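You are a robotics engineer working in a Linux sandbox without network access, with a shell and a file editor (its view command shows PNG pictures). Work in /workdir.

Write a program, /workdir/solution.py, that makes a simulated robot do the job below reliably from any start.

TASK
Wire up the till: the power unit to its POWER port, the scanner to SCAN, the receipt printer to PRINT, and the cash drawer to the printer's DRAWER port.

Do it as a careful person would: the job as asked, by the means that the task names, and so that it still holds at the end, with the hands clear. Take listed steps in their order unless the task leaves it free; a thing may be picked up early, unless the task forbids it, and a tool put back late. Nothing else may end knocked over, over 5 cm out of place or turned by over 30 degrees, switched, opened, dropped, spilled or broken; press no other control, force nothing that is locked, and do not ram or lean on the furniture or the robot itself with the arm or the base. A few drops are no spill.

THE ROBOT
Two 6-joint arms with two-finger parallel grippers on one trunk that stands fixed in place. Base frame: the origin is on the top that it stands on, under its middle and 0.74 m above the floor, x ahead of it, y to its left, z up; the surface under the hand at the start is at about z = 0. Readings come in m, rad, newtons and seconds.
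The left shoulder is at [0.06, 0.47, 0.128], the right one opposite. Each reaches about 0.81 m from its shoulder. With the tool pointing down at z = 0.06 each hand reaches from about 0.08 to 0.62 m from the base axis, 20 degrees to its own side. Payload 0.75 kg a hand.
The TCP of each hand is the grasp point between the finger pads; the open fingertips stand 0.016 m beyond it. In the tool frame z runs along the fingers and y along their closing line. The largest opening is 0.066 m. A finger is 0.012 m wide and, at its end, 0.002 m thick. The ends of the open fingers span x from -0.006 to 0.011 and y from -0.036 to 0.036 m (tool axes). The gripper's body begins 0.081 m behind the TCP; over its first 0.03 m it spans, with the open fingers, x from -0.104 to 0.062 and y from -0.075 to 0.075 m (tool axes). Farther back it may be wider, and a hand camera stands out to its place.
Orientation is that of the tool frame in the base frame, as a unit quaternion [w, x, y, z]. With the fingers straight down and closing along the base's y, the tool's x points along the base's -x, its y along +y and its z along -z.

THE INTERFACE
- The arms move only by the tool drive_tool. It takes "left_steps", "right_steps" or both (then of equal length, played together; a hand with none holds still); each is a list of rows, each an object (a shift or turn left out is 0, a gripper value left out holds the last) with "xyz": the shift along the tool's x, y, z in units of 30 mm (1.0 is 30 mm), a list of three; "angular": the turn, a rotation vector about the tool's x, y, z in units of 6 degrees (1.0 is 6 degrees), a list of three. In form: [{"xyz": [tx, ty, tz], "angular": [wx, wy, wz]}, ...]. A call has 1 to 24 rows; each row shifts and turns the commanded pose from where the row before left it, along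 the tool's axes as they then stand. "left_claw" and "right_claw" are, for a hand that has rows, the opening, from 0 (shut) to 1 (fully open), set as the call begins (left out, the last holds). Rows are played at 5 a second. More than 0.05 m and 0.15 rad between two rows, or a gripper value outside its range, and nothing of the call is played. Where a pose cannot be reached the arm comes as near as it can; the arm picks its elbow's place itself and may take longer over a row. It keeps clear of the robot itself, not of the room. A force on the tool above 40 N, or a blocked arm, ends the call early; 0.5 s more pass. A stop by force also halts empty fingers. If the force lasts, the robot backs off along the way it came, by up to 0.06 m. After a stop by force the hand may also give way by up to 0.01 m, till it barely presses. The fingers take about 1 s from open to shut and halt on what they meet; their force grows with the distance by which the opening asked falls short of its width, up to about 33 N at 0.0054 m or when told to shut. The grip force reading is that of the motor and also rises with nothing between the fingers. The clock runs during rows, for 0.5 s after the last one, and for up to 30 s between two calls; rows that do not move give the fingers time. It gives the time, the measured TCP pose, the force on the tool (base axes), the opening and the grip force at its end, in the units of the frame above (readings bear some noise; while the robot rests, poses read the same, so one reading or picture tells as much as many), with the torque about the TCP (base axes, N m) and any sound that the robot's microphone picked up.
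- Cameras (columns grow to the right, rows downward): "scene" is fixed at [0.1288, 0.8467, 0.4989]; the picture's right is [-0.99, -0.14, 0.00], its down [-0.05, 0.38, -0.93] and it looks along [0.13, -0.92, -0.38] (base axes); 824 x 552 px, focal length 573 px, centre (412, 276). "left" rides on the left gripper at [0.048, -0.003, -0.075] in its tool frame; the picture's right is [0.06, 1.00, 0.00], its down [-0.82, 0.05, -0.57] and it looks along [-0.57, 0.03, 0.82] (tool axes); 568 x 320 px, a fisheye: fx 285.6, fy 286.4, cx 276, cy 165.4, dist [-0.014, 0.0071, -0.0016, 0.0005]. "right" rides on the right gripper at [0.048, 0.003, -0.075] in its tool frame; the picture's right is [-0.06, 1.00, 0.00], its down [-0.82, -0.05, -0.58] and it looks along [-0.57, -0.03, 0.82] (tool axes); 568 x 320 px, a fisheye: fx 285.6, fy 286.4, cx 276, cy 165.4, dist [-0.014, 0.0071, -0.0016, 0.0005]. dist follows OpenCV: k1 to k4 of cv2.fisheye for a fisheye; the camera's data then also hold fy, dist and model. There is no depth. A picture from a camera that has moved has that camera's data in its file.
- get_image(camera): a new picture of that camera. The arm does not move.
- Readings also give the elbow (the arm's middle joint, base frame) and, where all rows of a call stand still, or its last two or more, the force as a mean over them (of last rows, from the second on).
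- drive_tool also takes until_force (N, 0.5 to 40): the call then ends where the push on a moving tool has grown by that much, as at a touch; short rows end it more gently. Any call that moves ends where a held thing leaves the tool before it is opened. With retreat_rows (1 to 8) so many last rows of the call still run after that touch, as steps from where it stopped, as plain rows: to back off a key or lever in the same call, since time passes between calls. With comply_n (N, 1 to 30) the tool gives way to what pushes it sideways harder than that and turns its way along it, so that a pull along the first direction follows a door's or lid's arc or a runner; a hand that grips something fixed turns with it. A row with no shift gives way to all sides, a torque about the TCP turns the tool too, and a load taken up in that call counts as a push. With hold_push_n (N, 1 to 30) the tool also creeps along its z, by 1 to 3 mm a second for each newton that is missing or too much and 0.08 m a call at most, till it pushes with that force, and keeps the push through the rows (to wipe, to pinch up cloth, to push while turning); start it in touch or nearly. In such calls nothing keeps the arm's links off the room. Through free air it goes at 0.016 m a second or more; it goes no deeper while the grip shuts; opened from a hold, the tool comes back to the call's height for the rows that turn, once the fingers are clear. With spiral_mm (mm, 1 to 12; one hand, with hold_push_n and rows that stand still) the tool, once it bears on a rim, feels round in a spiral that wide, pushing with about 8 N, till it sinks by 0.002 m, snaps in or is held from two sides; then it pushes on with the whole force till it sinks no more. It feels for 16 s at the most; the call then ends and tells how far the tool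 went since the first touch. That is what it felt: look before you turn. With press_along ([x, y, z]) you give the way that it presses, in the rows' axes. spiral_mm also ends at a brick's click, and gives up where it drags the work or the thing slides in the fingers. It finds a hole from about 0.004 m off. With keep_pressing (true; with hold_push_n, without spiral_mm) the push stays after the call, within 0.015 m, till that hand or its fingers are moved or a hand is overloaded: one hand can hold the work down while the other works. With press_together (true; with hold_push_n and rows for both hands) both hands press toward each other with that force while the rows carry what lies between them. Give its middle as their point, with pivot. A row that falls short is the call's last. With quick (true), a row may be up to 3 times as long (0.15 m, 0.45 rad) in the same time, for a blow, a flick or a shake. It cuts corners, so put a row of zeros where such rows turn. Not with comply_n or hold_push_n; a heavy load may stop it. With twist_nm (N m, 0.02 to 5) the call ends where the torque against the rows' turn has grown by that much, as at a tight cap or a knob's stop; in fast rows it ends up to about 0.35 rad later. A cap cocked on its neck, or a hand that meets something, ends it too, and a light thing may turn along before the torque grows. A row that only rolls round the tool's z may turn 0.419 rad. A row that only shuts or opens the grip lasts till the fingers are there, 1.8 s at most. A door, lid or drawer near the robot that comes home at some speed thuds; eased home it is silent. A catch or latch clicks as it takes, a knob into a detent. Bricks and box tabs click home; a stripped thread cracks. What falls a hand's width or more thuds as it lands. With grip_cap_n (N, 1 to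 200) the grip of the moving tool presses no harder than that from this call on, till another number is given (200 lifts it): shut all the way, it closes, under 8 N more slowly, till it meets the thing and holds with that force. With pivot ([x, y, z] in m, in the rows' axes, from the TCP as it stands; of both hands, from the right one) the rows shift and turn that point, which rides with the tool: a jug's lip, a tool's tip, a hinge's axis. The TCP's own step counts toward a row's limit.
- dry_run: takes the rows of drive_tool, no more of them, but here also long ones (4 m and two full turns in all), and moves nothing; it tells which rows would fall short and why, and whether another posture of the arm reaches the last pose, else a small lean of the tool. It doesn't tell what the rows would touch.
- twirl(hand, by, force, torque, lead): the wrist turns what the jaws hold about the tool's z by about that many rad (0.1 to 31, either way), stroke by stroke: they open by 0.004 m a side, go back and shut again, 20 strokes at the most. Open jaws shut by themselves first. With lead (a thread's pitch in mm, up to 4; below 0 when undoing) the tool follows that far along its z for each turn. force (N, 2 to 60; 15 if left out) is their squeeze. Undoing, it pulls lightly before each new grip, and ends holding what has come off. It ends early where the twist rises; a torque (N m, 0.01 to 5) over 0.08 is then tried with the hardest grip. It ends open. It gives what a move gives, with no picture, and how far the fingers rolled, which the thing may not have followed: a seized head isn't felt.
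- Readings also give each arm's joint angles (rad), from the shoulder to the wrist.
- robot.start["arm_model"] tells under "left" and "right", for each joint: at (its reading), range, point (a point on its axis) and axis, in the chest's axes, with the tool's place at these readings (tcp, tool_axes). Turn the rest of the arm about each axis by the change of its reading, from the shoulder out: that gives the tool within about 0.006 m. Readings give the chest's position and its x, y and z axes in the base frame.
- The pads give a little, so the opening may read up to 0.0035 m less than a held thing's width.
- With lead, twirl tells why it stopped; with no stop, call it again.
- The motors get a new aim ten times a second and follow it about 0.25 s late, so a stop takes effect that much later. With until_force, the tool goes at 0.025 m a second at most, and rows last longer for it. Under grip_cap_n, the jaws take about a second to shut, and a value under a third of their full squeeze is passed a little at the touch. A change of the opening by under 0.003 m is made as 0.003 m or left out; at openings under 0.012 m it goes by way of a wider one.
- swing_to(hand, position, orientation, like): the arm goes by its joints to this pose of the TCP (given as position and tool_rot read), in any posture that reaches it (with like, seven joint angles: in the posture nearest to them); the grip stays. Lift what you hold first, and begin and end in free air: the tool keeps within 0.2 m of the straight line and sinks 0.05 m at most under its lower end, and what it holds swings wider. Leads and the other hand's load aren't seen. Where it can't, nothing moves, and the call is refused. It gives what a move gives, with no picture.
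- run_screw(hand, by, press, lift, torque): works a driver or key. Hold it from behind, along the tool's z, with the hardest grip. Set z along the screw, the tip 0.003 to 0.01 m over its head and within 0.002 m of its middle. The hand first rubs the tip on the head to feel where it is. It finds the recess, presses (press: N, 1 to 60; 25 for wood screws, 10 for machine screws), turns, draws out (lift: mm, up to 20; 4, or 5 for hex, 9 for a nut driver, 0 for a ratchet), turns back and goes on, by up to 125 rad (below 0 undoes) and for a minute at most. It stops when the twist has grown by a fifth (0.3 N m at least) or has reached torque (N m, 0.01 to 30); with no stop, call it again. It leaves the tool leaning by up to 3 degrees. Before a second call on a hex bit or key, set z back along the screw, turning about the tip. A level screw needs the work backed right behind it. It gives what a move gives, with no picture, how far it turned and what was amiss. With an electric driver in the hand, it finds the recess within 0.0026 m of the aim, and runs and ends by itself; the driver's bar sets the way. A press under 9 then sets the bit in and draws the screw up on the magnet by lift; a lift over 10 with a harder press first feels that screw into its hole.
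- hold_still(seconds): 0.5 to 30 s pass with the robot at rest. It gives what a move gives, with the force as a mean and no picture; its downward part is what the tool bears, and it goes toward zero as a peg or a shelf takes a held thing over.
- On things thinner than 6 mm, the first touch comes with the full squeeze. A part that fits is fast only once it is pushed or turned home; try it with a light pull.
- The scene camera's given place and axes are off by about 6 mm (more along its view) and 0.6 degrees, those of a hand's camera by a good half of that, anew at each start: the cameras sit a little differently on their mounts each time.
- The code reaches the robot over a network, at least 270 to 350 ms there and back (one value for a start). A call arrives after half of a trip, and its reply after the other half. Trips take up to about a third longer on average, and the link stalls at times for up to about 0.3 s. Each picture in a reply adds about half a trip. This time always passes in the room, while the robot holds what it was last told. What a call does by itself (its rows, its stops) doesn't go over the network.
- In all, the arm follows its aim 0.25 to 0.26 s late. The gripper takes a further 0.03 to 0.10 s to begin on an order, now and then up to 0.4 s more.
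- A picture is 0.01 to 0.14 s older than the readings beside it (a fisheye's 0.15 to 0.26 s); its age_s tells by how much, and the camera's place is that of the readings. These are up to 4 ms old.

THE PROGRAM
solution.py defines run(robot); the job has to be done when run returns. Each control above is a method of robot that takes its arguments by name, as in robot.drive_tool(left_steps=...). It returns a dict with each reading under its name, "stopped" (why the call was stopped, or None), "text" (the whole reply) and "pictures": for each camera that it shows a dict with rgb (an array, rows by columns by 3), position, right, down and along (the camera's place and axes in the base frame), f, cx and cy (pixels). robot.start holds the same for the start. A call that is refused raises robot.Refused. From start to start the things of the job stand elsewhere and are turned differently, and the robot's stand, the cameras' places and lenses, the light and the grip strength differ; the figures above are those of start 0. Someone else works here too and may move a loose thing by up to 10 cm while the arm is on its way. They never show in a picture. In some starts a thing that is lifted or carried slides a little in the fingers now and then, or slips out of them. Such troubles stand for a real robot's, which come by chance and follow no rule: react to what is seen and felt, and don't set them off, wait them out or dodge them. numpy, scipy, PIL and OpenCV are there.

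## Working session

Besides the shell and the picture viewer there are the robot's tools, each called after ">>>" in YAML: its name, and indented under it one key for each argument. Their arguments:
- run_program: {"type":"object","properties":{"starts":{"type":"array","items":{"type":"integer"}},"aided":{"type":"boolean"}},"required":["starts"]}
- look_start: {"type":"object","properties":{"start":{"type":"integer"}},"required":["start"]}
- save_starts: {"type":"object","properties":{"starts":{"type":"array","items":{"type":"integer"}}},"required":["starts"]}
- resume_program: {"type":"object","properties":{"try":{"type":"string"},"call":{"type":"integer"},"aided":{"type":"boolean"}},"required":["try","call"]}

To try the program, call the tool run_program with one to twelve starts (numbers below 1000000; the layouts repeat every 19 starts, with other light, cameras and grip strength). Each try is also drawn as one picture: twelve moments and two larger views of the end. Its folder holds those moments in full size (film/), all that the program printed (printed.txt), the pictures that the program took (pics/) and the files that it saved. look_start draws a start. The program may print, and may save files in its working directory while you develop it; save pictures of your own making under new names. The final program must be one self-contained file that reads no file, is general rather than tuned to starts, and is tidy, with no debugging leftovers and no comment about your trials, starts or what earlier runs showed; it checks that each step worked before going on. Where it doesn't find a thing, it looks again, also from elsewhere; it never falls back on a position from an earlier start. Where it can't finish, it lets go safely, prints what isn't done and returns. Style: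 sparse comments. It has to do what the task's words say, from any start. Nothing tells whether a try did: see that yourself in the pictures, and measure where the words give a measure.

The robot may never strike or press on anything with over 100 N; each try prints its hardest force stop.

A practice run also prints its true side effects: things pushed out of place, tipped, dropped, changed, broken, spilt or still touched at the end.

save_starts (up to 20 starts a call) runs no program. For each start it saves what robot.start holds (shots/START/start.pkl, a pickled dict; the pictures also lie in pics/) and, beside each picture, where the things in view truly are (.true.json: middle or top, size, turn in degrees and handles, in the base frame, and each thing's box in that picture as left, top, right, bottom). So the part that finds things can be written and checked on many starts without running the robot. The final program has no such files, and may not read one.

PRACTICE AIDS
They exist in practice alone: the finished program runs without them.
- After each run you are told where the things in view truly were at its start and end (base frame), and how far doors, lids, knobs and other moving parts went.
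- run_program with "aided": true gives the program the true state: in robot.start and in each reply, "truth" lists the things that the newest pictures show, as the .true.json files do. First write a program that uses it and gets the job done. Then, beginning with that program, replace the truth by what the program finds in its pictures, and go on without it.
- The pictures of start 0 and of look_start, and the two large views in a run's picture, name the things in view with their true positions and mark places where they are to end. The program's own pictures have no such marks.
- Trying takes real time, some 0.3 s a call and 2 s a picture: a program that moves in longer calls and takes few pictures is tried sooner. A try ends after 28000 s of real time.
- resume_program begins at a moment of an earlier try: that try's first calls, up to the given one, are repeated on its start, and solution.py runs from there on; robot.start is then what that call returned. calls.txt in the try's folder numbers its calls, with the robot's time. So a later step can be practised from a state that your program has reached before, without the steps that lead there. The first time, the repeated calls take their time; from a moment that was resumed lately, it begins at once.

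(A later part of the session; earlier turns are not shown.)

```bash
cd /workdir; cat src/f_job.py
```

```text
# ---------------------------------------------------------------- the job
LEADS = (('red', 'OUT', 'POWER'), ('blue', 'SCANNER', 'SCAN'), ('black', 'PRINTER', 'PRINT'), ('yellow', 'LOCK', 'DRAWER'))
PINCH = np.array([0.004, 0, 0.011])
TETHER = 0.38
# What moving a plug aside, and pulling it free, cost on the scale of the grasps.
DETOUR, PULL = 5, 8.5
PATCH = [v.ravel() for v in np.meshgrid(*[np.linspace(-1, 1, 11)] * 2)]
PIECE = np.outer(np.linspace(-0.007, 0.007, 8), [1, 0, 0])
HOME = {colour: length + 0.001 for colour, length in TIP.items()}


def grasp_pose(plug, along, skew, tilt, lean, gap, height):
    """The tool pinching a lying plug `along` from its middle, with the fingertips `height` over its underside."""
    M = tool_pose(0, 0, 0, heading(plug) + skew, tilt, lean)
    lowest = apply(M, [(0.0105, side * (gap / 2 + 0.001), 0.016) for side in (1, -1)])[:, 2].min()
    place = apply(plug, (along, 0, 0))
    z = max(place[2] - LYING, 0) + height - lowest
    M[:3, 3] = *(place - apply(M, PINCH))[:2], z
    return M


def squared(held):
    """A plug's pose in the tool once the pads have lined it up."""
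    x = held[:3, 0] * [1, 0, 1]
    x /= norm(x)
    return frame(np.c_[x, (0, 1, 0), np.cross(x, (0, 1, 0))], held[:3, 3] * [1, 0, 1])


class Job(Rig):

    def __init__(self, robot):
        super().__init__(robot)
        self.pictures = []
        self.tried = []
        self.home = set()
        self.random = np.random.default_rng(0)

    def seat(self, port, colour, depth=None):
        """The pose of a plug whose tip is `depth` inside a port, or fully home."""
        return self.port(port) @ shift((HOME[colour] if depth is None else depth) - TIP[colour] - BODY[0] / 2)

    # ---- finding

    def scan(self, arm, colour, expected=None):
        """Takes a picture and returns the loose plugs of a colour in it."""
        pic = self.look(arm)
        for port, each in self.seated.items():
            pic['free'] &= 1 - silhouette(pic, self.seat(port, each), 1.25 * BOX)
        pic['plugs'] = {c: find_plugs(pic, c, self.row[0, 3] - 0.003, expected if c == colour else None) for c in TIP}
        self.pictures.append(pic)
        return pic['plugs'][colour]

    def search(self, colour, y, wanted):
        """Looks over the counter, beginning round y, until so many loose plugs of a colour are seen."""
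        front, plugs = self.row[0, 3], []
        views = [(front - 0.10, y, 0.22, 0), (front - 0.2, y, 0.22, 0), (front - 0.10, y - 0.15, 0.2, 0),
                 (front - 0.10, y + 0.15, 0.2, 0), (0.1, y, 0.22, 0)]
        views += [(x, across, 0.17, yaw) for across in sorted(np.arange(-0.4, 0.45, 0.16), key=lambda v: abs(v - y))
                  for x, yaw in ((front - 0.08, 90 * np.sign(-across)), (0.16, 0), (front - 0.06, 0))]
        for x, across, z, yaw in views:
            across = np.clip(across, -0.36, 0.36) + self.random.uniform(-0.01, 0.01)
            arms = self.arms if across > 0 else self.arms[::-1]
            arm = next((a for a in arms for tilt, drop in ((0, 0), (0, 0.06), (15, 0.08))
                        if self.travel(a, tool_pose(x, across, z - drop, yaw, tilt))), None)
            if arm:
                for M in self.scan(arm, colour):
                    plugs = [P for P in plugs if norm(P[:3, 3] - M[:3, 3]) > 0.016] + [M]
            if len(plugs) >= wanted:
                break
        return plugs

    def hover(self, arm, place, distances):
        """Brings the camera over a place, facing along it if it can."""
        views = itertools.product((0, 15, 30), (0, 20, -20, 45, -45, 90, -90), distances)
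        return any(self.travel(arm, tool_pose(*place[:3, 3], heading(place) + turn, tilt) @ shift(z=-distance))
                   for tilt, turn, distance in sorted(views, key=lambda v: v[0] / 15 + abs(v[1]) / 25 + abs(v[2] - distances[0]) * 20))

    def inspect(self, arm, colour, plug):
        """Looks at a plug and the cable behind it from close above, and returns the plug's pose."""
        if self.hover(arm, plug @ shift(-0.08), (0.12, 0.15, 0.09)):
            self.scan(arm, colour)
        if not self.hover(arm, plug, (0.09, 0.12)):
            raise Trouble('no close look at the plug')
        found = min(self.scan(arm, colour, plug), key=lambda M: norm(M[:3, 3] - plug[:3, 3]), default=None)
        if found is None or norm(found[:3, 3] - plug[:3, 3]) > 0.13:
            raise Trouble('the plug is not where it was seen')
        return found

    def sampler(self, measure):
        """A function that reads a measure of the latest pictures at points in the room."""
        layers = [(pic, inv(pic['camera']), measure(pic)) for pic in self.pictures[-4:]]

        def read(points):
            values = np.full(len(points), 0.1)
            for pic, to_camera, layer in layers:
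                uv = project(pic, apply(to_camera, points))[None]
                seen = sample(pic['free'], uv, cv2.INTER_NEAREST)[0] > 0
                values[seen] = sample(layer, uv)[0, seen]
            return values

        return read

    def crowding(self, plug, colour, whole_lead=False):
        """A function that tells how much of some points is covered by anything but this plug (or its lead)."""
        def others(pic):
            own = silhouette(pic, plug, 1.15 * BOX, BOX * (1, 0.5, 0.6) - (0.028, 0, 0.001)) | whole_lead
            nose = silhouette(pic, plug, BOX * (0.6, 1, 0.9) + (0.023, 0, 0))
            return np.max([lead_cover(pic, c) * (1 - (own * (c == colour) | nose * (c in (colour, 'black')))) for c in TIP], 0)

        read, neighbours = self.sampler(others), []
        for c, M in [(c, M) for pic in self.pictures[-4:] for c in TIP for M in pic['plugs'][c]]:
            if c != colour or norm(M[:3, 3] - plug[:3, 3]) > 0.016:
                neighbours = [P for P in neighbours if norm(P[:3, 3] - M[:3, 3]) > 0.014] + [M]

        def covered(points):
            values = read(points)
            for M in neighbours:
                x, y, _ = apply(inv(M), points).T
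                values[(abs(x - 0.004) < 0.026) & (abs(y) < 0.009)] = 3
            return values.mean()

        return covered

    def trace(self, colour, plug):
        """Follows the cable behind a plug: the length up to, and a level frame at, each centimetre of it."""
        read = self.sampler(lambda pic: lead_cover(pic, colour))
        site = frame(rot(2, np.radians(heading(plug))), (*plug[:2, 3], CABLE)) @ shift(-0.03)
        for length in np.arange(0.04, 0.165, 0.01):
            bends = [(site @ frame(rot(2, a)) @ shift(-0.01), a) for a in np.radians(np.arange(-30, 31, 5))]
            site = max(bends, key=lambda bend: read(apply(bend[0], PIECE)).mean() - 0.2 * abs(bend[1]))[0]
            yield length, site

    def snag(self, colour, plug, port):
        """How far behind a plug its cable passes under a plugged lead that it would pull taut; 0 if nowhere."""
        near = {colour} | {c for p, c in self.seated.items() if abs(PORTS[p][0] - PORTS[port][0]) < 200}
        readers = [self.sampler(lambda pic: lead_cover(pic, c)) for c in set(self.seated.values()) - near]
        return max((length for length, site in self.trace(colour, plug) for read in readers
                    if read(apply(site, 1.5 * PIECE + (0.012, 0, 0))).max() > 0.8), default=0)

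    # ---- planning

    def port_path(self, arm, colour, port, held, room=0.004):
        """The arm's joints in front of a port and at it, if it can put a plug in that it holds so."""
        path = [arm.joints_for(self.seat(port, colour, depth) @ inv(held)) for depth in (-0.022, HOME[colour])]
        if all(q is not None for q in path) and self.is_clear(arm, path, 0.028, room, 0.005):
            return path
        return None

    def carry_legs(self, arm, start, end):
        """The legs of a low move between two tool poses that keeps off the devices, or None."""
        a, b = tool_numbers(start), tool_numbers(end)
        ways = itertools.product((0.06, 0.09, 0.04, 0.12, 0.02), (0.02, 0.045, 0.07, 0), (0.5, 0, 1))
        asked = 0
        for back, rise, late in sorted(ways, key=lambda way: abs(way[0] - 0.07) + 2 * (way[1] or 0.1) + 0.05 * abs(way[2] - 0.5)):
            x, z = self.row[0, 3] - back, max(a[2], b[2]) + rise
            over_a, over_b = np.r_[min(a[0], x), a[1], z, a[3:]], np.r_[min(b[0], x), b[1], z, b[3:]]
            turn = [] if late == 0.5 else [np.r_[over_b[:3], a[3:]] if late else np.r_[over_a[:3], b[3:]]]
            stops, legs = [a, over_a, *turn, over_b, b], []
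            for A, B in zip(stops, stops[1:]):
                legs.append(arm.line(tool_pose(*A), tool_pose(*B), 0.014))
                if not self.is_clear(arm, legs[-1], 0.018, 0 if A is a else 0.004 if B is b or not rise else 0.01, -0.002):
                    break
            else:
                if self.accepts(arm, sum(legs, [])):
                    return legs
                asked += 1
                if asked == 4:
                    break
        return None

    def wariness(self, grasp):
        """The cost of a grasp for being like ones that were tried before."""
        return sum(2 / (1 + norm(to_vector(inv(F) @ grasp) / np.repeat((0.008, 0.2), 3)) ** 2) for F in self.tried)

    def approach(self, arm, grasp, width):
        """The arm's joints on the way down to a grasp and up again, if it keeps clear."""
        path = [arm.joints_for(M) for M in (grasp @ shift(z=-0.045), grasp @ shift(z=-0.02), grasp, shift(z=0.03) @ grasp)]
        return path if all(q is not None for q in path) and self.is_clear(arm, path, width, 0.006, -1) else None

    def grasps(self, arm, colour, plug, port, covered):
        """Ways to take a plug, best first: (cost, tool pose, opening, joints). With no port, just to move it."""
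        alongs = (-0.003, 0.001, -0.008) if port else (-0.003, 0.007, -0.009)
        tilts = (32, 24, 40, 16) if port else (20, 35, 5, -15)
        skews = (0, 12, -12, 24, -24) + (() if port else (38, -38))
        failed = sum(norm(F[:2, 3] - plug[:2, 3]) < 0.025 for F in self.tried)
        choices = []
        for along, skew in itertools.product(alongs, skews):
            width = 0.027 + 0.0003 * abs(skew)
            M, (x, y) = plug @ frame(rot(2, np.radians(skew)), (along, 0, 0)), PATCH
            between = covered(apply(M, np.c_[0.012 * x + 0.003, 0.007 * y, 0 * x + 0.008]))
            beside = max(covered(apply(M, np.c_[0.008 * x - 0.001, side * width / 2 + 0.005 * y, 0 * x - 0.003])) for side in (1, -1))
            for tilt, lean in itertools.product(tilts, (0, 8, -8, 16, -16, 24, -24)):
                M = grasp_pose(plug, along, skew, tilt, lean, width, 0.0042 if beside > 0.1 else 0.002)
                cost = abs(along - alongs[0]) * 120 + abs(skew) / 14 + abs(lean) / 8 + abs(tilt - tilts[0]) / 12
                choices.append((cost + 7 * beside + 40 * between + 3 * failed + self.wariness(M), M, width))
        for cost, M, width in sorted(choices, key=lambda choice: choice[0]):
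            path = self.approach(arm, M, width)
            if path and port:
                goal = self.port_path(arm, colour, port, squared(inv(M) @ plug))
                path = goal and abs(goal[0][5] - path[2][5]) < 3.6 and path + goal
            if path:
                yield cost, M, width, path

    def pinches(self, arm, colour, plug, covered, beyond):
        """Ways to take the cable behind a plug, beyond some length, best first: (length of cable, its frame, tool pose, opening)."""
        read, choices = self.sampler(lambda pic: lead_cover(pic, colour)), []
        sites = [(length, site) for length, site in self.trace(colour, plug)
                 if length > beyond and read(apply(site, PIECE)).mean() > 0.6]
        for (length, site), skew in itertools.product(sites, (0, 20, -20, 40, -40, 55, -55)):
            width, (x, y) = 0.018 + 0.0002 * abs(skew), PATCH
            crowd = covered(apply(site @ frame(rot(2, np.radians(skew))), np.c_[0.01 * x, (width / 2 + 0.004) * y, 0 * x]))
            for tilt, lean in itertools.product((10, 25, -10, 35), (0, 8, -8, 16, -16)):
                M = grasp_pose(site, 0, skew, tilt, lean, width, -0.0005)
                cost = 20 * length + abs(skew) / 25 + abs(lean) / 6 + abs(tilt - 10) / 20 + 25 * crowd + 2 * self.wariness(M)
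                choices.append((cost, length, site, M, width))
        for cost, length, site, M, width in sorted(choices, key=lambda choice: choice[0]):
            if self.approach(arm, M, width):
                note('pinch', cost, length, site[:3, 3] * 1000, heading(site), tool_numbers(M)[3:])
                yield length, site, M, width

    def best_grasp(self, arm, colour, plug, port, covered):
        """The best grasp that the arm can get to and go on from: (cost, tool pose, opening)."""
        for cost, M, width, path in itertools.islice(self.grasps(arm, colour, plug, port, covered), 60):
            if not self.accepts(arm, path) or not self.route(arm, M @ shift(z=-0.045), width):
                continue
            end = self.seat(port, colour, -0.022) @ inv(squared(inv(M) @ plug)) if port else shift(-0.02, 0, 0.02) @ M
            if self.carry_legs(arm, shift(z=0.02) @ M, end):
                return cost, M, width
        return np.inf, None, None

    # ---- handling

    def grip(self, arm, grasp):
        """Goes down from above a grasp and closes the fingers. Returns where the tool then was."""
        self.pictures = []
        self.tried.append(grasp)
        self.glide(arm, grasp @ shift(z=-0.024))
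        self.glide(arm, grasp @ shift(z=-0.009))
        for _ in range(2):
            self.creep(arm, (grasp - arm.tool())[:3, 3])
            note('descent', (arm.tool() - grasp)[:3, 3] * 1000, arm.force)
            if not 0.001 < arm.tool()[2, 3] - grasp[2, 3] < 0.0045:
                break
        reached = arm.tool()
        if norm((reached - grasp)[:3, 3]) > 0.0055 or reached[2, 3] - grasp[2, 3] > 0.0045:
            raise Trouble('the fingers did not get down')
        self.play(arm, [], 0, rest=5)
        note('gap', arm.gap)
        return reached

    def take(self, arm, plug, grasp):
        arm.held = squared(inv(self.grip(arm, grasp)) @ plug)
        if arm.gap < 0.003:
            raise Trouble('the fingers missed the plug')

    def pick(self, arm, colour, plug, grasp, width):
        """Takes a lying plug and lifts it a little."""
        if not self.travel(arm, grasp @ shift(z=-0.045), width):
            raise Trouble('no way to the plug')
        seen, share = fit_lying(self.look(arm), colour, plug)
        moved = to_vector(inv(plug) @ seen)
        note('hover', moved * 1000, share)
        if share < 0.3 or norm(moved[:2]) > 0.007 or abs(moved[5]) > 0.2:
            self.tried.append(grasp)
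            raise Trouble('the plug has moved')
        self.take(arm, seen, shift(*(seen - plug)[:2, 3]) @ grasp)
        self.glide(arm, shift(z=0.02) @ arm.tool())

    def refit_held(self, arm, colour, pic):
        """Measures how the plug sits in the fingers, where it may have slid. Returns how well its outline fits."""
< truncated lines 271-344 >
...     self.glide(arm, move @ arm.tool(), step=0.003)
            tip = self.tracker(arm, colour, port)
            if depth > -0.01 and norm(to_vector(tip())[3:]) < 0.05:
                break
        for attempt in range(6):
            note('tip', to_vector(tip()) * 1000)
            miss = np.r_[-0.001, offset] - tip()[:3, 3]
            if miss[0] < 0.002 and norm(miss[1:]) < 0.0007 + 0.0001 * attempt:
                break
            self.creep(arm, miss * (1, 0.7, 0.7), 0.02 * (miss[0] < 1.5 * norm(miss[1:])))
        return tip

    def press(self, arm, colour, port, tip):
        """Pushes the plug along the port's axis, harder step by step, till it snaps in. Returns whether it is in."""
        aim, q, first = arm.aim, arm.q, tip()
        axes, rates = self.port(port)[:3, :3], arm.rates(arm.q)
        lever = (self.port(port) @ first - arm.tool())[:3, 3]
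        load = rates.T @ np.r_[axes[:, 0], np.cross(lever, axes[:, 0])] / STIFFNESS
        roll, yaw = (np.linalg.solve(rates, np.r_[np.cross(lever, w), w]) for w in np.radians(axes.T[::2]))
        rocking = np.repeat([roll + yaw, -roll - yaw, yaw - roll, roll - yaw], 2, 0)
        # The shoulder gives way, and the arm counts as blocked if it lags by more.
        most = min(28, 0.118 / abs(load).max())
        depths, side, self.snapped = [first[0, 3]], np.zeros(3), False
        for force, rock in ((0, 0), (6, 0), (11, 0), (16, 0), (20, 0.7), (24, 1), (28, 1.5), (28, 2), (28, 2), (36, 2)):
            reach = max(depths[-1], 0.004) - depths[0]
            goal = aim + np.linalg.solve(rates, np.r_[axes @ (side + (reach, 0, 0)), 0, 0, 0]) + min(force, most * max(1, force / 28)) * load
            aims = [(arm.aim + goal) / 2] + (list(goal + rock * rocking) if rock else []) + [goal]
            try:
                self.play(arm, aims)
            except Trouble:
                note('stop', force, tip()[:3, 3] * 1000, self.snapped)
                return self.snapped or tip()[0, 3] > 0.006
            now = tip()[:3, 3]
            note('press', force, now * 1000, arm.force, self.snapped)
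            depths.append(now[0])
            if force < 1:
                first[1:3, 3] = now[1:]
            else:
                side[1:] -= 0.7 * (now - first[:3, 3])[1:]
            stalled = force > 15 and now[0] < max(min(0.0055, depths[1] + 0.001), min(0.0075, depths[1] + 0.0005))
            missed = (stalled and depths[0] < 0.003) or (force > 10 and now[0] < 0.0033)
            if self.snapped or missed or -arm.force @ axes[:, 0] > 32 or now[0] > HOME[colour] + 0.004:
                break
        self.play(arm, list(np.linspace(arm.aim, arm.q + aim - q, 3)[1:]))
        return self.snapped or (depths[-1] > 0.006 and not missed)

    def withdraw(self, arm, tip):
        self.glide(arm, shift(-0.022 - tip()[0, 3]) @ arm.tool())

    def insert(self, arm, colour, port):
        """Puts the plug that is held in front of a port into it, and lets go."""
        for offset in np.array([(0, 0), (0, -0.7), (0, -1.8), (0, 1.5)]) / 1000:
            tip = self.align(arm, colour, port, offset)
            if self.press(arm, colour, port, tip):
                return self.release(arm)
            self.withdraw(arm, tip)
        raise Trouble('the plug did not find the hole')

    def look_at_port(self, arm, colour, port):
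        """The pose of the plug in a port, seen from above; None if there is no plug."""
        seat = self.seat(port, colour)
        for back, tilt in ((0.012, 12), (0.03, 25), (0.04, 35)):
            if self.travel(arm, shift(-back) @ tool_pose(*seat[:3, 3], 0, tilt) @ shift(z=-0.055), 0.04):
                pic = self.look(arm)
                fit = locate_camera(pic, inv(self.row) @ pic['camera'], 6, (0.002, 0.005))
                camera = self.row @ fit[0] if fit else pic['camera']
                note('port', port)
                M = fit_plugged(pic, colour, inv(camera) @ seat)
                if M is not None:
                    return camera @ M
        return None

    def regrip(self, colour, port, plug):
        """Takes a plug that sticks in a port. Returns the arm that holds it, or None."""
        arms = sorted(self.arms, key=lambda arm: abs(arm.shoulder[1] - plug[1, 3]))
        for distance, arm, tilt in itertools.product((0.045, 0.028), arms, (32, 24, 40)):
            grasp = grasp_pose(plug, -0.003, 0, tilt, 0, 0.027, 0.002)
            if self.port_path(arm, colour, port, squared(inv(grasp) @ plug)) and self.travel(arm, grasp @ shift(z=-distance), 0.027):
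                self.take(arm, plug, grasp)
                return arm
        return None

    def confirm(self, arm, colour, port):
        """Makes sure that the plug in a port is home; if it is not, takes it afresh and pushes again."""
        self.home.discard(port)
        self.seated.pop(port, None)
        for attempt in range(5):
            plug = self.look_at_port(arm, colour, port)
            if plug is None:
                break
            off = to_vector(inv(self.seat(port, colour)) @ plug)
            short, askew = -off[0], norm(off[4:]) > 0.1
            if short < 0.0022 and not askew:
                self.home.add(port)
            else:
                arm = self.regrip(colour, port, plug)
            if port in self.home or arm is None:
                self.seated[port] = colour
                return
            if attempt == 4:
                break
            tip = self.tracker(arm, colour, port)
            if short > 0.003 and (askew or attempt % 2):
                self.withdraw(arm, tip)
                self.insert(arm, colour, port)
            else:
                self.press(arm, colour, port, tip)
                self.release(arm)
        raise Trouble(f'no plug is home in {port}')

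    def good_spots(self, colour, port, spots, covered):
        """Of some (cost, pose) for a plug, those from which it can be taken to its port, best first."""
        anchors = [self.seat(p, c)[:3, 3] for p, c in self.seated.items() if c == colour]
        patch = np.c_[0.028 * PATCH[0] + 0.003, 0.024 * PATCH[1], 0 * PATCH[0] - 0.004]
        spots = [(cost + 25 * covered(apply(M, patch)), M) for cost, M in spots
                 if M[0, 3] < self.row[0, 3] - 0.07 and all(norm(M[:3, 3] - a) < TETHER for a in anchors)]
        return (M for _, M in sorted(spots, key=lambda spot: spot[0]) if self.is_handy(colour, M, port))

    def move_aside(self, arm, colour, plug, port, grasp, width):
        """Lays a plug down where it can be taken for its port. Returns whether there was such a place."""
        held = squared(inv(grasp) @ plug)
        turns = np.array((0, 25, -25, -50, -90)) * np.sign(heading(plug))
        spots = [(10 * np.hypot(x, y) + abs(turn) / 40, frame(rot(2, np.radians(heading(plug) + turn)), (*plug[:2, 3] + (x, y), LYING)))
                 for x, y, turn in itertools.product(np.arange(-0.09, 0.16, 0.03), np.arange(-0.18, 0.19, 0.03), turns)
                 if np.hypot(x, y) > 0.04]
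        for spot in self.good_spots(colour, port, spots, self.crowding(plug, colour)):
            q = arm.joints_for(spot @ inv(held))
            if (q is not None and self.is_clear(arm, [q], width, 0.008, -1)
                    and self.carry_legs(arm, shift(z=0.02) @ grasp, shift(z=0.012) @ spot @ inv(held))):
                note('aside', spot[:3, 3] * 1000, heading(spot))
                self.pick(arm, colour, plug, grasp, width)
                self.carry(arm, shift(z=0.012) @ spot)
                self.let_go(arm)
                return True
        return False

    def pull_free(self, arm, colour, plug, port, snag):
        """Draws a plug into the open by its cable, raised so that other leads slide off. Returns whether there was a way to."""
        covered = self.crowding(plug, colour, whole_lead=True)
        for length, site, grasp, width in itertools.islice(self.pinches(arm, colour, plug, covered, snag), 25):
            x, y, _ = plug[:3, 3] - site[:3, 3]
            spots = [(12 * distance + abs(turn), frame(rot(2, np.arctan2(y, x) + turn), (*plug[:2, 3], LYING)) @ shift(-distance))
                     for turn in np.radians(np.arange(-60, 61, 15)) for distance in np.arange(0.05, 0.16, 0.02)]
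            for spot in itertools.islice(self.good_spots(colour, port, spots, covered), 12):
                step = apply(spot, (-length, 0, 0))[:2] - site[:2, 3]
                rise = min(0.8 * length, 0.08)
                stops = [shift(*part * step, z) @ grasp for part, z in ((0, 0.008), (0.1, rise), (0.7, rise), (1, 0.008))]
                legs = [arm.line(A, B, 0.01) for A, B in zip(stops, stops[1:])]
                if (all(self.is_clear(arm, leg, width, 0.005, 0) for leg in legs) and self.accepts(arm, sum(legs, []))
                        and self.travel(arm, grasp @ shift(z=-0.045), width)):
                    note('pull', spot[:3, 3] * 1000, heading(spot))
                    self.grip(arm, grasp)
                    for stop in stops:
                        self.glide(arm, stop)
                        note('pulling', arm.gap, arm.force)
                    self.release(arm)
                    return True
        return False

    def is_handy(self, colour, plug, port):
        """Whether an arm could take a plug lying so with a plain grasp and put it into the port."""
        for arm, tilt in itertools.product(self.arms, (32, 24)):
            grasp = grasp_pose(plug, -0.003, 0, tilt, 0, 0.027, 0.002)
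            q = arm.joints_for(grasp)
            if q is not None and np.all(self.clearance(arm, q, 0.027) > (0.008, -1, 0.045)):
                if self.port_path(arm, colour, port, squared(inv(grasp) @ plug)):
                    return True
        return False

    def choose_end(self, colour, ports):
        """Finds the loose ends of a lead and picks the easiest: (arm, plug, port)."""
        ports = sorted(ports, key=lambda p: -PORTS[p][0])
        plugs = sorted(self.search(colour, np.mean([self.port(p)[1, 3] for p in ports]), len(ports)), key=lambda M: -M[1, 3])
        if not plugs:
            raise Trouble(f'no loose {colour} plug was found')
        if len(plugs) >= len(ports) == 2:
            pairs = [(plugs[0], ports[0]), (plugs[-1], ports[1])]
        else:
            pairs = [(M, ports[0 if heading(M) > 0 else -1]) for M in plugs]
        options = []
        for (plug, port), arm in itertools.product(pairs, self.arms):
            covered = self.crowding(plug, colour)
            cost = next(self.grasps(arm, colour, plug, port, covered), (np.inf,))[0]
            if cost > DETOUR:
                cost = min(cost, DETOUR + next(self.grasps(arm, colour, plug, None, covered), (np.inf,))[0], PULL + 2)
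            reach = norm(plug[:3, 3] - arm.shoulder) + 4 * abs(self.port(port)[1, 3] - arm.shoulder[1])
            # A lead that is pushed rather than pulled can roll its other plug over.
            pushed = max(norm((M - plug)[:2, 3]) - norm((M - self.port(port))[:2, 3]) for M, _ in pairs)
            options.append((cost + 2 * reach + 25 * max(pushed, 0), arm, plug, port))
        note('options', [(round(c, 1), a.name[0], M[:2, 3].round(3).tolist(), round(heading(M)), p) for c, a, M, p in options])
        return min(options, key=lambda option: option[0])[1:]

    def connect_end(self, colour, ports):
        """One attempt at one loose end of a lead; a plug that lies awkwardly is only moved into the open."""
        arm, plug, port = self.choose_end(colour, ports)
        plug = self.inspect(arm, colour, plug)
        covered = self.crowding(plug, colour)
        cost, grasp, width = self.best_grasp(arm, colour, plug, port, covered)
        note('grasp', colour, port, arm.name, plug[:3, 3] * 1000, heading(plug), cost, None if grasp is None else tool_numbers(grasp)[3:])
        snag = self.snag(colour, plug, port) if len(self.tried) < 3 else 0
        if cost > DETOUR or snag:
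            extra, *other = self.best_grasp(arm, colour, plug, None, covered)
            note('detour', extra, snag)
            stuck = snag or min(cost, DETOUR + extra) > PULL
            if stuck and any(self.pull_free(a, colour, plug, port, snag) for a in (arm, self.other(arm))):
                return
            if DETOUR + extra < cost and self.move_aside(arm, colour, plug, port, *other):
                return
        if grasp is None:
            raise Trouble('the plug cannot be taken')
        self.pick(arm, colour, plug, grasp, width)
        self.check_hold(arm, colour)
        if self.port_path(arm, colour, port, arm.held, 0.002) is None:
            raise Trouble('the plug cannot be put in the way it is held')
        self.carry(arm, self.seat(port, colour, -0.022))
        try:
            self.insert(arm, colour, port)
        except Trouble as trouble:
            note('TROUBLE', trouble)
            self.recover()
        self.confirm(arm, colour, port)
        self.tried = []

    def connect(self, colour, *ports):
        self.tried = []
        for _ in range(12):
            missing = [p for p in ports if p not in self.seated]
            if not missing:
                return
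            try:
                self.connect_end(colour, missing)
            except Trouble as trouble:
                note('TROUBLE', trouble)
                self.recover()

    def recover(self):
        for arm in self.arms:
            if arm.held is not None or arm.tool()[2, 3] < 0.045:
                for step in (self.let_go, self.release):
                    try:
                        step(arm)
                        break
                    except Trouble:
                        continue

    def check_all(self):
        """Looks at every plug once more; those that have come out count as loose again."""
        for port in [port for port in PORTS if port in self.seated]:
            try:
                self.confirm(self.left if self.port(port)[1, 3] > 0.04 else self.right, self.seated[port], port)
            except Trouble as trouble:
                note('TROUBLE', trouble)
                self.recover()


def run(robot):
    job = Job(robot)
    try:
        for arm in (job.right, job.left):
            job.calibrate(arm)
        note('calib', job.row[:3, 3] * 1000, [(a.errors * 1000).round() for a in job.arms], [a.eye for a in job.arms])
        for _ in range(3):
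            for lead in LEADS:
                job.connect(*lead)
            job.check_all()
            if len(job.home) == len(PORTS):
                break
    except Trouble as trouble:
        print('Stopped:', trouble)
    for arm in job.arms:
        try:
            job.park(arm)
        except Trouble as trouble:
            print(f'The {arm.name} arm is not parked: {trouble}')
    missing = [port for _, *ports in LEADS for port in ports if port not in job.home]
    print('Not plugged in: ' + ', '.join(missing) if missing else 'All four leads are plugged in.')
```

```bash
cd /workdir; sed -n 268,348p src/f_job.py
```

```text
    def refit_held(self, arm, colour, pic):
        """Measures how the plug sits in the fingers, where it may have slid. Returns how well its outline fits."""
        if arm.gap < 0.012:
            raise Trouble('the plug has slipped')
        eye = arm.camera_in_tool()
        M, support = fit_held(pic, colour, inv(eye) @ arm.held)
        note('held', arm.gap, to_vector(inv(arm.held) @ eye @ M) * 1000, support)
        if support >= 10:
            arm.held = eye @ M
        return support

    def check_hold(self, arm, colour):
        """Makes sure that the fingers hold the plug as planned, and no other lead with it."""
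        pic, planned, tries = self.look(arm), arm.held, len(self.tried)
        support = self.refit_held(arm, colour, pic)
        between = silhouette(pic, pic['camera'] @ inv(arm.camera_in_tool()) @ arm.held, 0.8 * BOX) & pic['free']
        foreign = np.max([lead_cover(pic, c) for c in TIP if c != colour], 0)[between > 0].sum() / (between.sum() + 1)
        slid = norm((arm.held - planned)[:3, 3])
        note('hold', support, foreign, arm.gap, slid)
        if support < 12 or foreign > 0.06 or arm.gap > 0.01595 + 0.0002 * tries or slid > 0.0045 + 0.0005 * tries:
            raise Trouble('the fingers do not hold the plug alone and squarely')

    def carry(self, arm, goal):
        """Brings the held plug to the pose `goal`."""
        legs = self.carry_legs(arm, arm.tool(arm.aim), goal @ inv(arm.held))
        if legs is None:
            raise Trouble('no way to carry the plug')
        for leg in legs:
            self.play(arm, leg, rest=0)
            if arm.gap < 0.003:
                raise Trouble('the plug has slipped out')

    def let_go(self, arm):
        """Sets down what the hand holds, opens it and draws it back."""
        if arm.held is not None and arm.gap > 0.003:
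            tip = apply(arm.tool() @ arm.held, (0.03, 0, 0))
            if tip[0] > self.row[0, 3] - 0.015:
                self.glide(arm, shift(self.row[0, 3] - 0.02 - tip[0]) @ arm.tool())
            lowest = min(apply(arm.tool() @ arm.held, HULL)[:, 2].min(), self.clearance(arm, arm.q, arm.gap)[1])
            self.glide(arm, shift(z=0.002 - lowest) @ arm.tool())
        self.release(arm)

    def release(self, arm):
        arm.held = None
        self.pictures = []
        self.play(arm, [], 0.027, rest=3)
        for away in (arm.tool() @ shift(z=-0.045), shift(z=0.04) @ arm.tool(), shift(-0.02, 0, 0.02) @ arm.tool()):
            path = arm.line(arm.tool(), away, 0.012)
            if self.is_clear(arm, path, 0.027, min(0.003, self.clearance(arm, arm.q, 0.027)[0] - 0.001), -1):
                return self.play(arm, path)

    def tip_pose(self, arm, colour, port):
        """Sees where the held plug's tip is, in the port's frame."""
        pic = self.look(arm)
        if colour == 'black':
            pic['free'] &= 1 - silhouette(pic, self.port(port), *dark_edges(port))
        self.refit_held(arm, colour, pic)
        camera = inv(self.row) @ pic['camera']
        fit = locate_camera(pic, camera, 6, (0.002, 0.005))
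        if fit:
            note('face', to_vector(inv(camera) @ fit[0]) * 1000, fit[2])
            camera = fit[0]
        return inv(self.port(port)) @ self.row @ camera @ inv(arm.camera_in_tool()) @ arm.held @ shift(BODY[0] / 2 + TIP[colour])

    def tracker(self, arm, colour, port):
        """Looks at the held plug and returns a function that gives its tip's pose from the joint readings."""
        in_tool = inv(arm.tool()) @ self.port(port) @ self.tip_pose(arm, colour, port)
        return lambda: inv(self.port(port)) @ arm.tool() @ in_tool

    def align(self, arm, colour, port, offset):
        """Brings the tip just before the hole and returns its tracker."""
        tip = self.tracker(arm, colour, port)
        for depth in (-0.012, -0.005) * 3:
            note('tip', to_vector(tip()) * 1000)
            move = self.port(port) @ shift(depth, *offset) @ inv(self.port(port) @ tip())
            self.glide(arm, move @ arm.tool(), step=0.003)
            tip = self.tracker(arm, colour, port)
            if depth > -0.01 and norm(to_vector(tip())[3:]) < 0.05:
                break
        for attempt in range(6):
```

```bash
cd /workdir; cat src/e_rig.py
```

```text
# ---------------------------------------------------------------- moving and looking
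# What stands on the counter, in the row frame (mm): x from, x to, y from, y to, height.
FURNITURE = np.array([
    (0, 130, 270, 350, 82), (0, 100, 153, 237, 80), (14, 90, 163, 227, 171),
    (0, 250, -110, 110, 78), (95, 250, -135, 135, 335),
    (0, 180, -275, -145, 96), (15, 160, -267, -153, 118), (0, 300, -498, -312, 92),
    (65, 400, 345, 700, 330), (-400, 400, 505, 800, 90), (-900, 900, -900, -670, 2000)]) / 1000
MAST = np.array([(0, 0, 0), (-0.27, 0, 0.5)])
PARKED = {'left': (0.23, 0.42, 0.24, -20), 'right': (0.30, -0.45, 0.22, 0)}
# Views of the faces for learning an arm's errors: row x and y, height, yaw, tilt, lean.
SURVEY = {
    'left': [(-0.10, -0.06, 0.08, -25, 25, 10), (-0.10, 0, 0.08, 25, 40, 0), (-0.12, 0, 0.10, 65, 25, 0),
             (-0.09, 0.195, 0.08, 15, 35, -15), (-0.07, 0.29, 0.08, 0, 22, 0), (-0.12, 0.15, 0.10, -65, 25, 0)],
    'right': [(-0.10, -0.03, 0.08, 25, 40, 0), (-0.12, -0.2, 0.10, 65, 25, 0), (-0.08, -0.177, 0.07, 0, 35, 15),
              (-0.06, -0.34, 0.07, 0, 35, 0), (-0.10, -0.243, 0.08, -20, 25, -15), (-0.12, -0.2, 0.10, -65, 25, 0)]}


class Trouble(Exception):
    """A step did not work."""


class Rig:
    """Both arms in front of the devices: safe moves, pictures, and calibration."""

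    def __init__(self, robot):
        self.robot = robot
        self.left, self.right = self.arms = Arm('left', robot.start), Arm('right', robot.start)
        self.row = shift(0.28, 0.075, PORT_HEIGHT)
        self.views = []
        self.whites = {}
        self.seated = {}
        self.snapped = False

    def other(self, arm):
        return self.left if arm is self.right else self.right

    def port(self, name):
        return self.row @ shift(y=PORTS[name][0] / 1000)

    def clearance(self, arm, q, gap):
        """The arm's distance from the furniture, the hand's height, and its distance from the robot's body."""
        centres, radii = arm.shape(q, gap)
        x, y, _ = apply(inv(self.row), centres).T[:, :, None]
        plugs = [(-0.042, 0, PORTS[port][0] / 1000 - 0.009, PORTS[port][0] / 1000 + 0.009, 0.04) for port in self.seated]
        x0, x1, y0, y1, top = np.vstack([FURNITURE, *plugs]).T
        out = np.stack([np.maximum(x0 - x, x - x1), np.maximum(y0 - y, y - y1), centres[:, 2:] - top])
        room = (norm(np.maximum(out, 0), axis=0) + np.minimum(out.max(0), 0)).min(1) - radii
        hand = centres[radii == 0]
        base = norm(hand - np.minimum(arm.shoulder, hand * [0, 0, 1] + [9, 9, 0]), axis=1).min() - 0.085
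        mast = norm(centres - np.outer(np.clip(centres @ MAST[1] / (MAST[1] @ MAST[1]), 0, 1), MAST[1]), axis=1) - radii
        return np.array([room.min(), hand[:, 2].min(), min(base, mast.min() - 0.03)])

    def is_clear(self, arm, path, gap, room, floor):
        return path is not None and all(np.all(self.clearance(arm, q, gap) > (room, floor, 0)) for q in path)

    def accepts(self, arm, path):
        """Whether the robot itself would take this path; it is asked only near its own body."""
        if min(self.clearance(arm, q, OPEN)[2] for q in path) > 0.06:
            return True
        path = arm.swing(arm.aim, path[0]) + list(path)
        path = [path[round(i)] for i in np.linspace(len(path) - 1, 0, min(len(path), 24))[::-1]]
        try:
            return 'fall short' not in self.robot.dry_run(**{arm.name + '_steps': arm.rows(arm.aim, path)})['text']
        except self.robot.Refused:
            return False

    def play(self, arm, aims, gap=None, rest=1):
        """Sends the arm through these joint aims."""
        aims = [q for a, b in zip([arm.aim] + aims, aims) for q in arm.swing(a, b)] + [(aims or [arm.aim])[-1]] * rest
        for i in range(0, len(aims), 24):
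            order = {arm.name + '_steps': arm.rows(arm.aim, aims[i:i + 24])}
            if gap is not None:
                order[arm.name + '_claw'] = gap / OPEN
            try:
                reply = self.robot.drive_tool(**order)
            except self.robot.Refused as refusal:
                raise Trouble(f'a move was refused: {refusal}')
            self.snapped |= 'snap' in reply['text']
            band = arm.sticking()
            for q in aims[i:i + 24]:
                arm.slack, arm.aim = np.clip(arm.slack + q - arm.aim, -band, band), q
            for each in self.arms:
                each.read(reply)
            if reply['stopped'] or 'out of reach' in reply['text']:
                for each in self.arms if reply['stopped'] else [arm]:
                    each.aim, each.slack = each.q.copy(), np.zeros(6)
                raise Trouble(reply['stopped'] or 'a pose was out of reach')

    def glide(self, arm, goal, step=0.008):
        """A short straight move that allows for the joints' sticking."""
        path = arm.line(arm.tool(), goal, step)
        if path is None:
            raise Trouble('a pose was out of reach')
        change = path[-1] - arm.q
        loosen = (arm.sticking() * np.sign(change) - arm.slack) * np.clip(abs(change) / 0.012, 0, 1)
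        self.play(arm, [arm.aim + loosen + q - arm.q for q in path])

    def creep(self, arm, step, run_up=0.0):
        """Shifts the aim slowly; a run-up from behind first takes up the joints' sticking."""
        M = arm.forward(arm.aim)
        if run_up:
            poses = [shift(*step) @ shift(-run_up * part) @ M for part in (1, 1, 0.72, 0.5, 0.32, 0.18, 0.09, 0.04, 0)]
        else:
            poses = [shift(*step * part) @ M for part in (0.45, 0.75, 0.92, 1)]
        aims = [arm.inverse(P) for P in poses]
        if any(q is None for q in aims):
            raise Trouble('a pose was out of reach')
        self.play(arm, aims, rest=0)

    def route(self, arm, goal, gap=OPEN):
        """The legs of a free move to the tool pose `goal`, or None."""
        def escapes(q):
            found = [(0, [q])]
            for x, z in ((0, 0.05), (-0.05, 0.05), (0, 0.12), (-0.07, 0.12), (0, 0.2)):
                via = arm.joints_for(shift(x, 0, z) @ arm.tool(q))
                if via is not None and abs(via - q).max() < 1.5:
                    found.append((np.hypot(x, z), [q, via]))
            return found

        end = arm.joints_for(goal)
        if end is None or not self.is_clear(arm, [end], gap, 0.004, 0.005):
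            return None
        least = np.minimum(self.clearance(arm, arm.aim, gap), self.clearance(arm, end, gap)) - 0.002
        least = np.minimum(least, (0.018, 0.05, 0.01))
        hub = arm.joints_for(tool_pose(0.24, -0.14 * arm.side, 0.16, 30 * arm.side, 10))
        choices = [(a + b + c, up + middle + down[::-1]) for a, up in escapes(arm.aim) for b, down in escapes(end)
                   for c, middle in ((0, []), (0.3, [hub]))]
        asked = 0
        for _, stops in sorted(choices, key=lambda choice: choice[0]):
            legs = [arm.swing(a, b) for a, b in zip(stops, stops[1:])]
            if all(np.all(self.clearance(arm, q, gap) > least) for leg in legs for q in leg):
                if self.accepts(arm, sum(legs, [])):
                    return legs
                asked += 1
                if asked == 3:
                    break
        return None

    def travel(self, arm, goal, gap=OPEN):
        """Parks the other arm and makes a free move if there is a way."""
        self.park(self.other(arm))
        legs = self.route(arm, goal, gap)
        if legs is None:
            return False
        if arm.gap > gap + 0.002:
            self.play(arm, [], gap, rest=3)
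        for leg in legs:
            self.play(arm, leg, gap if leg is legs[-1] else None, rest=leg is legs[-1])
        if arm.gap < gap - 0.002:
            self.play(arm, [], gap, rest=3)
        return True

    def park(self, arm):
        goal = tool_pose(*PARKED[arm.name])
        if norm(arm.tool()[:3, 3] - goal[:3, 3]) > 0.04:
            for leg in self.route(arm, goal) or []:
                self.play(arm, leg, rest=0)

    def look(self, arm):
        pic = dict(self.robot.get_image(camera=arm.name)['pictures'][arm.name])
        q = arm.inverse(camera_pose(pic) @ inv(arm.mount))
        pic['q'] = arm.q if q is None else q
        pic['camera'] = arm.camera(pic['q'], arm.errors)
        pic['gray'] = pic['rgb'][..., :2].astype('f4').mean(-1)
        pic['free'] = 1 - finger_mask(pic, arm.camera_in_tool(), arm.gap)
        uv, seen = from_above(pic, np.arange(0.05, self.row[0, 3] - 0.01, 0.005), np.arange(-0.45, 0.45, 0.005), 0)
        counter = sample(pic['rgb'], uv)[seen].astype('f4')
        if len(counter) > 200:
            self.whites[arm] = np.median(counter[counter.sum(1) >= np.median(counter.sum(1))], 0)
        white = self.whites.get(arm, np.percentile(pic['rgb'], 85, axis=(0, 1)))
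        pic['balanced'] = blur(pic['rgb'] * (170 / white).astype('f4'), 0.6)
        return pic

    def learn(self, arm=None, pic=None, fit=None):
        """Adds a view of the faces, and fits the row's place and the arms' errors to all views."""
        if fit:
            spread = 2 * inv(fit[1] + np.diag(np.repeat([0.02, 0.06], 3) ** -2.0))
            spread += np.diag(np.repeat([0.0007, 0.003], 3) ** 2)
            self.views.append((arm, pic['q'], fit[0], np.linalg.cholesky(inv(spread)).T))

        def unpack(v):
            return frame(rot(2, v[3]), v[:3]), {self.left: v[4:16], self.right: v[16:]}

        def misses(v):
            row, errors = unpack(v)
            out = [weight @ to_vector(inv(row @ seen) @ a.camera(q, errors[a])) for a, q, seen, weight in self.views]
            out += [(errors[a][6:9] - a.eye) / 0.0007 for a in self.arms if a.eye is not None]
            out.append((v - np.r_[0.35, 0.05, PORT_HEIGHT, np.zeros(25)]) / np.r_[1, 1, 0.0005, 0.005, ERROR_SPREAD, ERROR_SPREAD])
            return np.concatenate(out)

        v, n = np.r_[self.row[:3, 3], np.radians(heading(self.row)), self.left.errors, self.right.errors], 6 * len(self.views)
        for turn in range(6):
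            r, J = jacobian(misses, v)
            w = np.ones(len(r))
            if turn > 1:
                w[:n] = np.repeat((1 + (r[:n].reshape(-1, 6) ** 2).sum(1) / 25) ** -0.5, 6)
            v = v - np.linalg.lstsq(J * w[:, None], r * w, rcond=None)[0]
        note('learn', (r[:n].reshape(-1, 6) ** 2).sum(1).round(), v[:4] * 1000)
        self.row, errors = unpack(v)
        for each in self.arms:
            each.errors = errors[each]

    def find_eye(self, arm, pics):
        """Measures where the camera sits against the open fingers, which stay dark in all pictures."""
        brightest = np.sort([pic['balanced'].mean(-1) for pic in pics], 0)[-2 if len(pics) > 5 else -1]
        points, tangents = [], []
        for side in (1, -1):
            corners = finger_outline(side, OPEN)
            for k, span in enumerate(((0.62, 0.97, 14), (0.15, 0.85, 8), (0.04, 0.3, 14))):
                points += list(corners[k] + np.outer(np.linspace(*span), corners[k + 1] - corners[k]))
                tangents += [side * (corners[k + 1] - corners[k])] * span[2]
        points, tangents = np.array(points), np.array(tangents)
        M, _, share = fit_outline(dict(pics[0], balanced=np.dstack([brightest] * 3)), inv(arm.mount),
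                                  (0.004, 0.004, 0.004, 0.002, 0.002, 0.002),
                                  lambda pic, M: (points, *with_normals(pic, M, points, tangents)), 'black', (24, 12, 6, 3, 2))
        if share > 0.7:
            arm.eye = to_vector(inv(arm.mount) @ inv(M))[:3]
            self.learn()

    def calibrate(self, arm):
        """Finds the till with this arm's camera, then learns the arm's errors from several views."""
        for y, z, yaw in ((0.08, 0.14, 5), (0.02, 0.12, 0), (0.13, 0.12, 0), (0.05, 0.17, 15), (-0.05, 0.13, 10)):
            if self.travel(arm, tool_pose(0.2, y - 0.04 * arm.side, z, yaw * arm.side, 25)):
                pic = self.look(arm)
                fit = search_till(pic, pic['camera'])
                if fit and fit[2] >= 18:
                    break
        else:
            raise Trouble('the till was not found')
        self.learn(arm, pic, fit)
        pics = [pic]
        for x, y, z, *angles in SURVEY[arm.name]:
            if self.travel(arm, tool_pose(self.row[0, 3] + x, self.row[1, 3] + y, z, *angles)):
                pics.append(self.look(arm))
                fit = locate_camera(pics[-1], inv(self.row) @ pics[-1]['camera'], 20, (0.02, 0.06))
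                if fit and fit[2] >= 14:
                    self.learn(arm, pics[-1], fit)
        self.find_eye(arm, pics)
```

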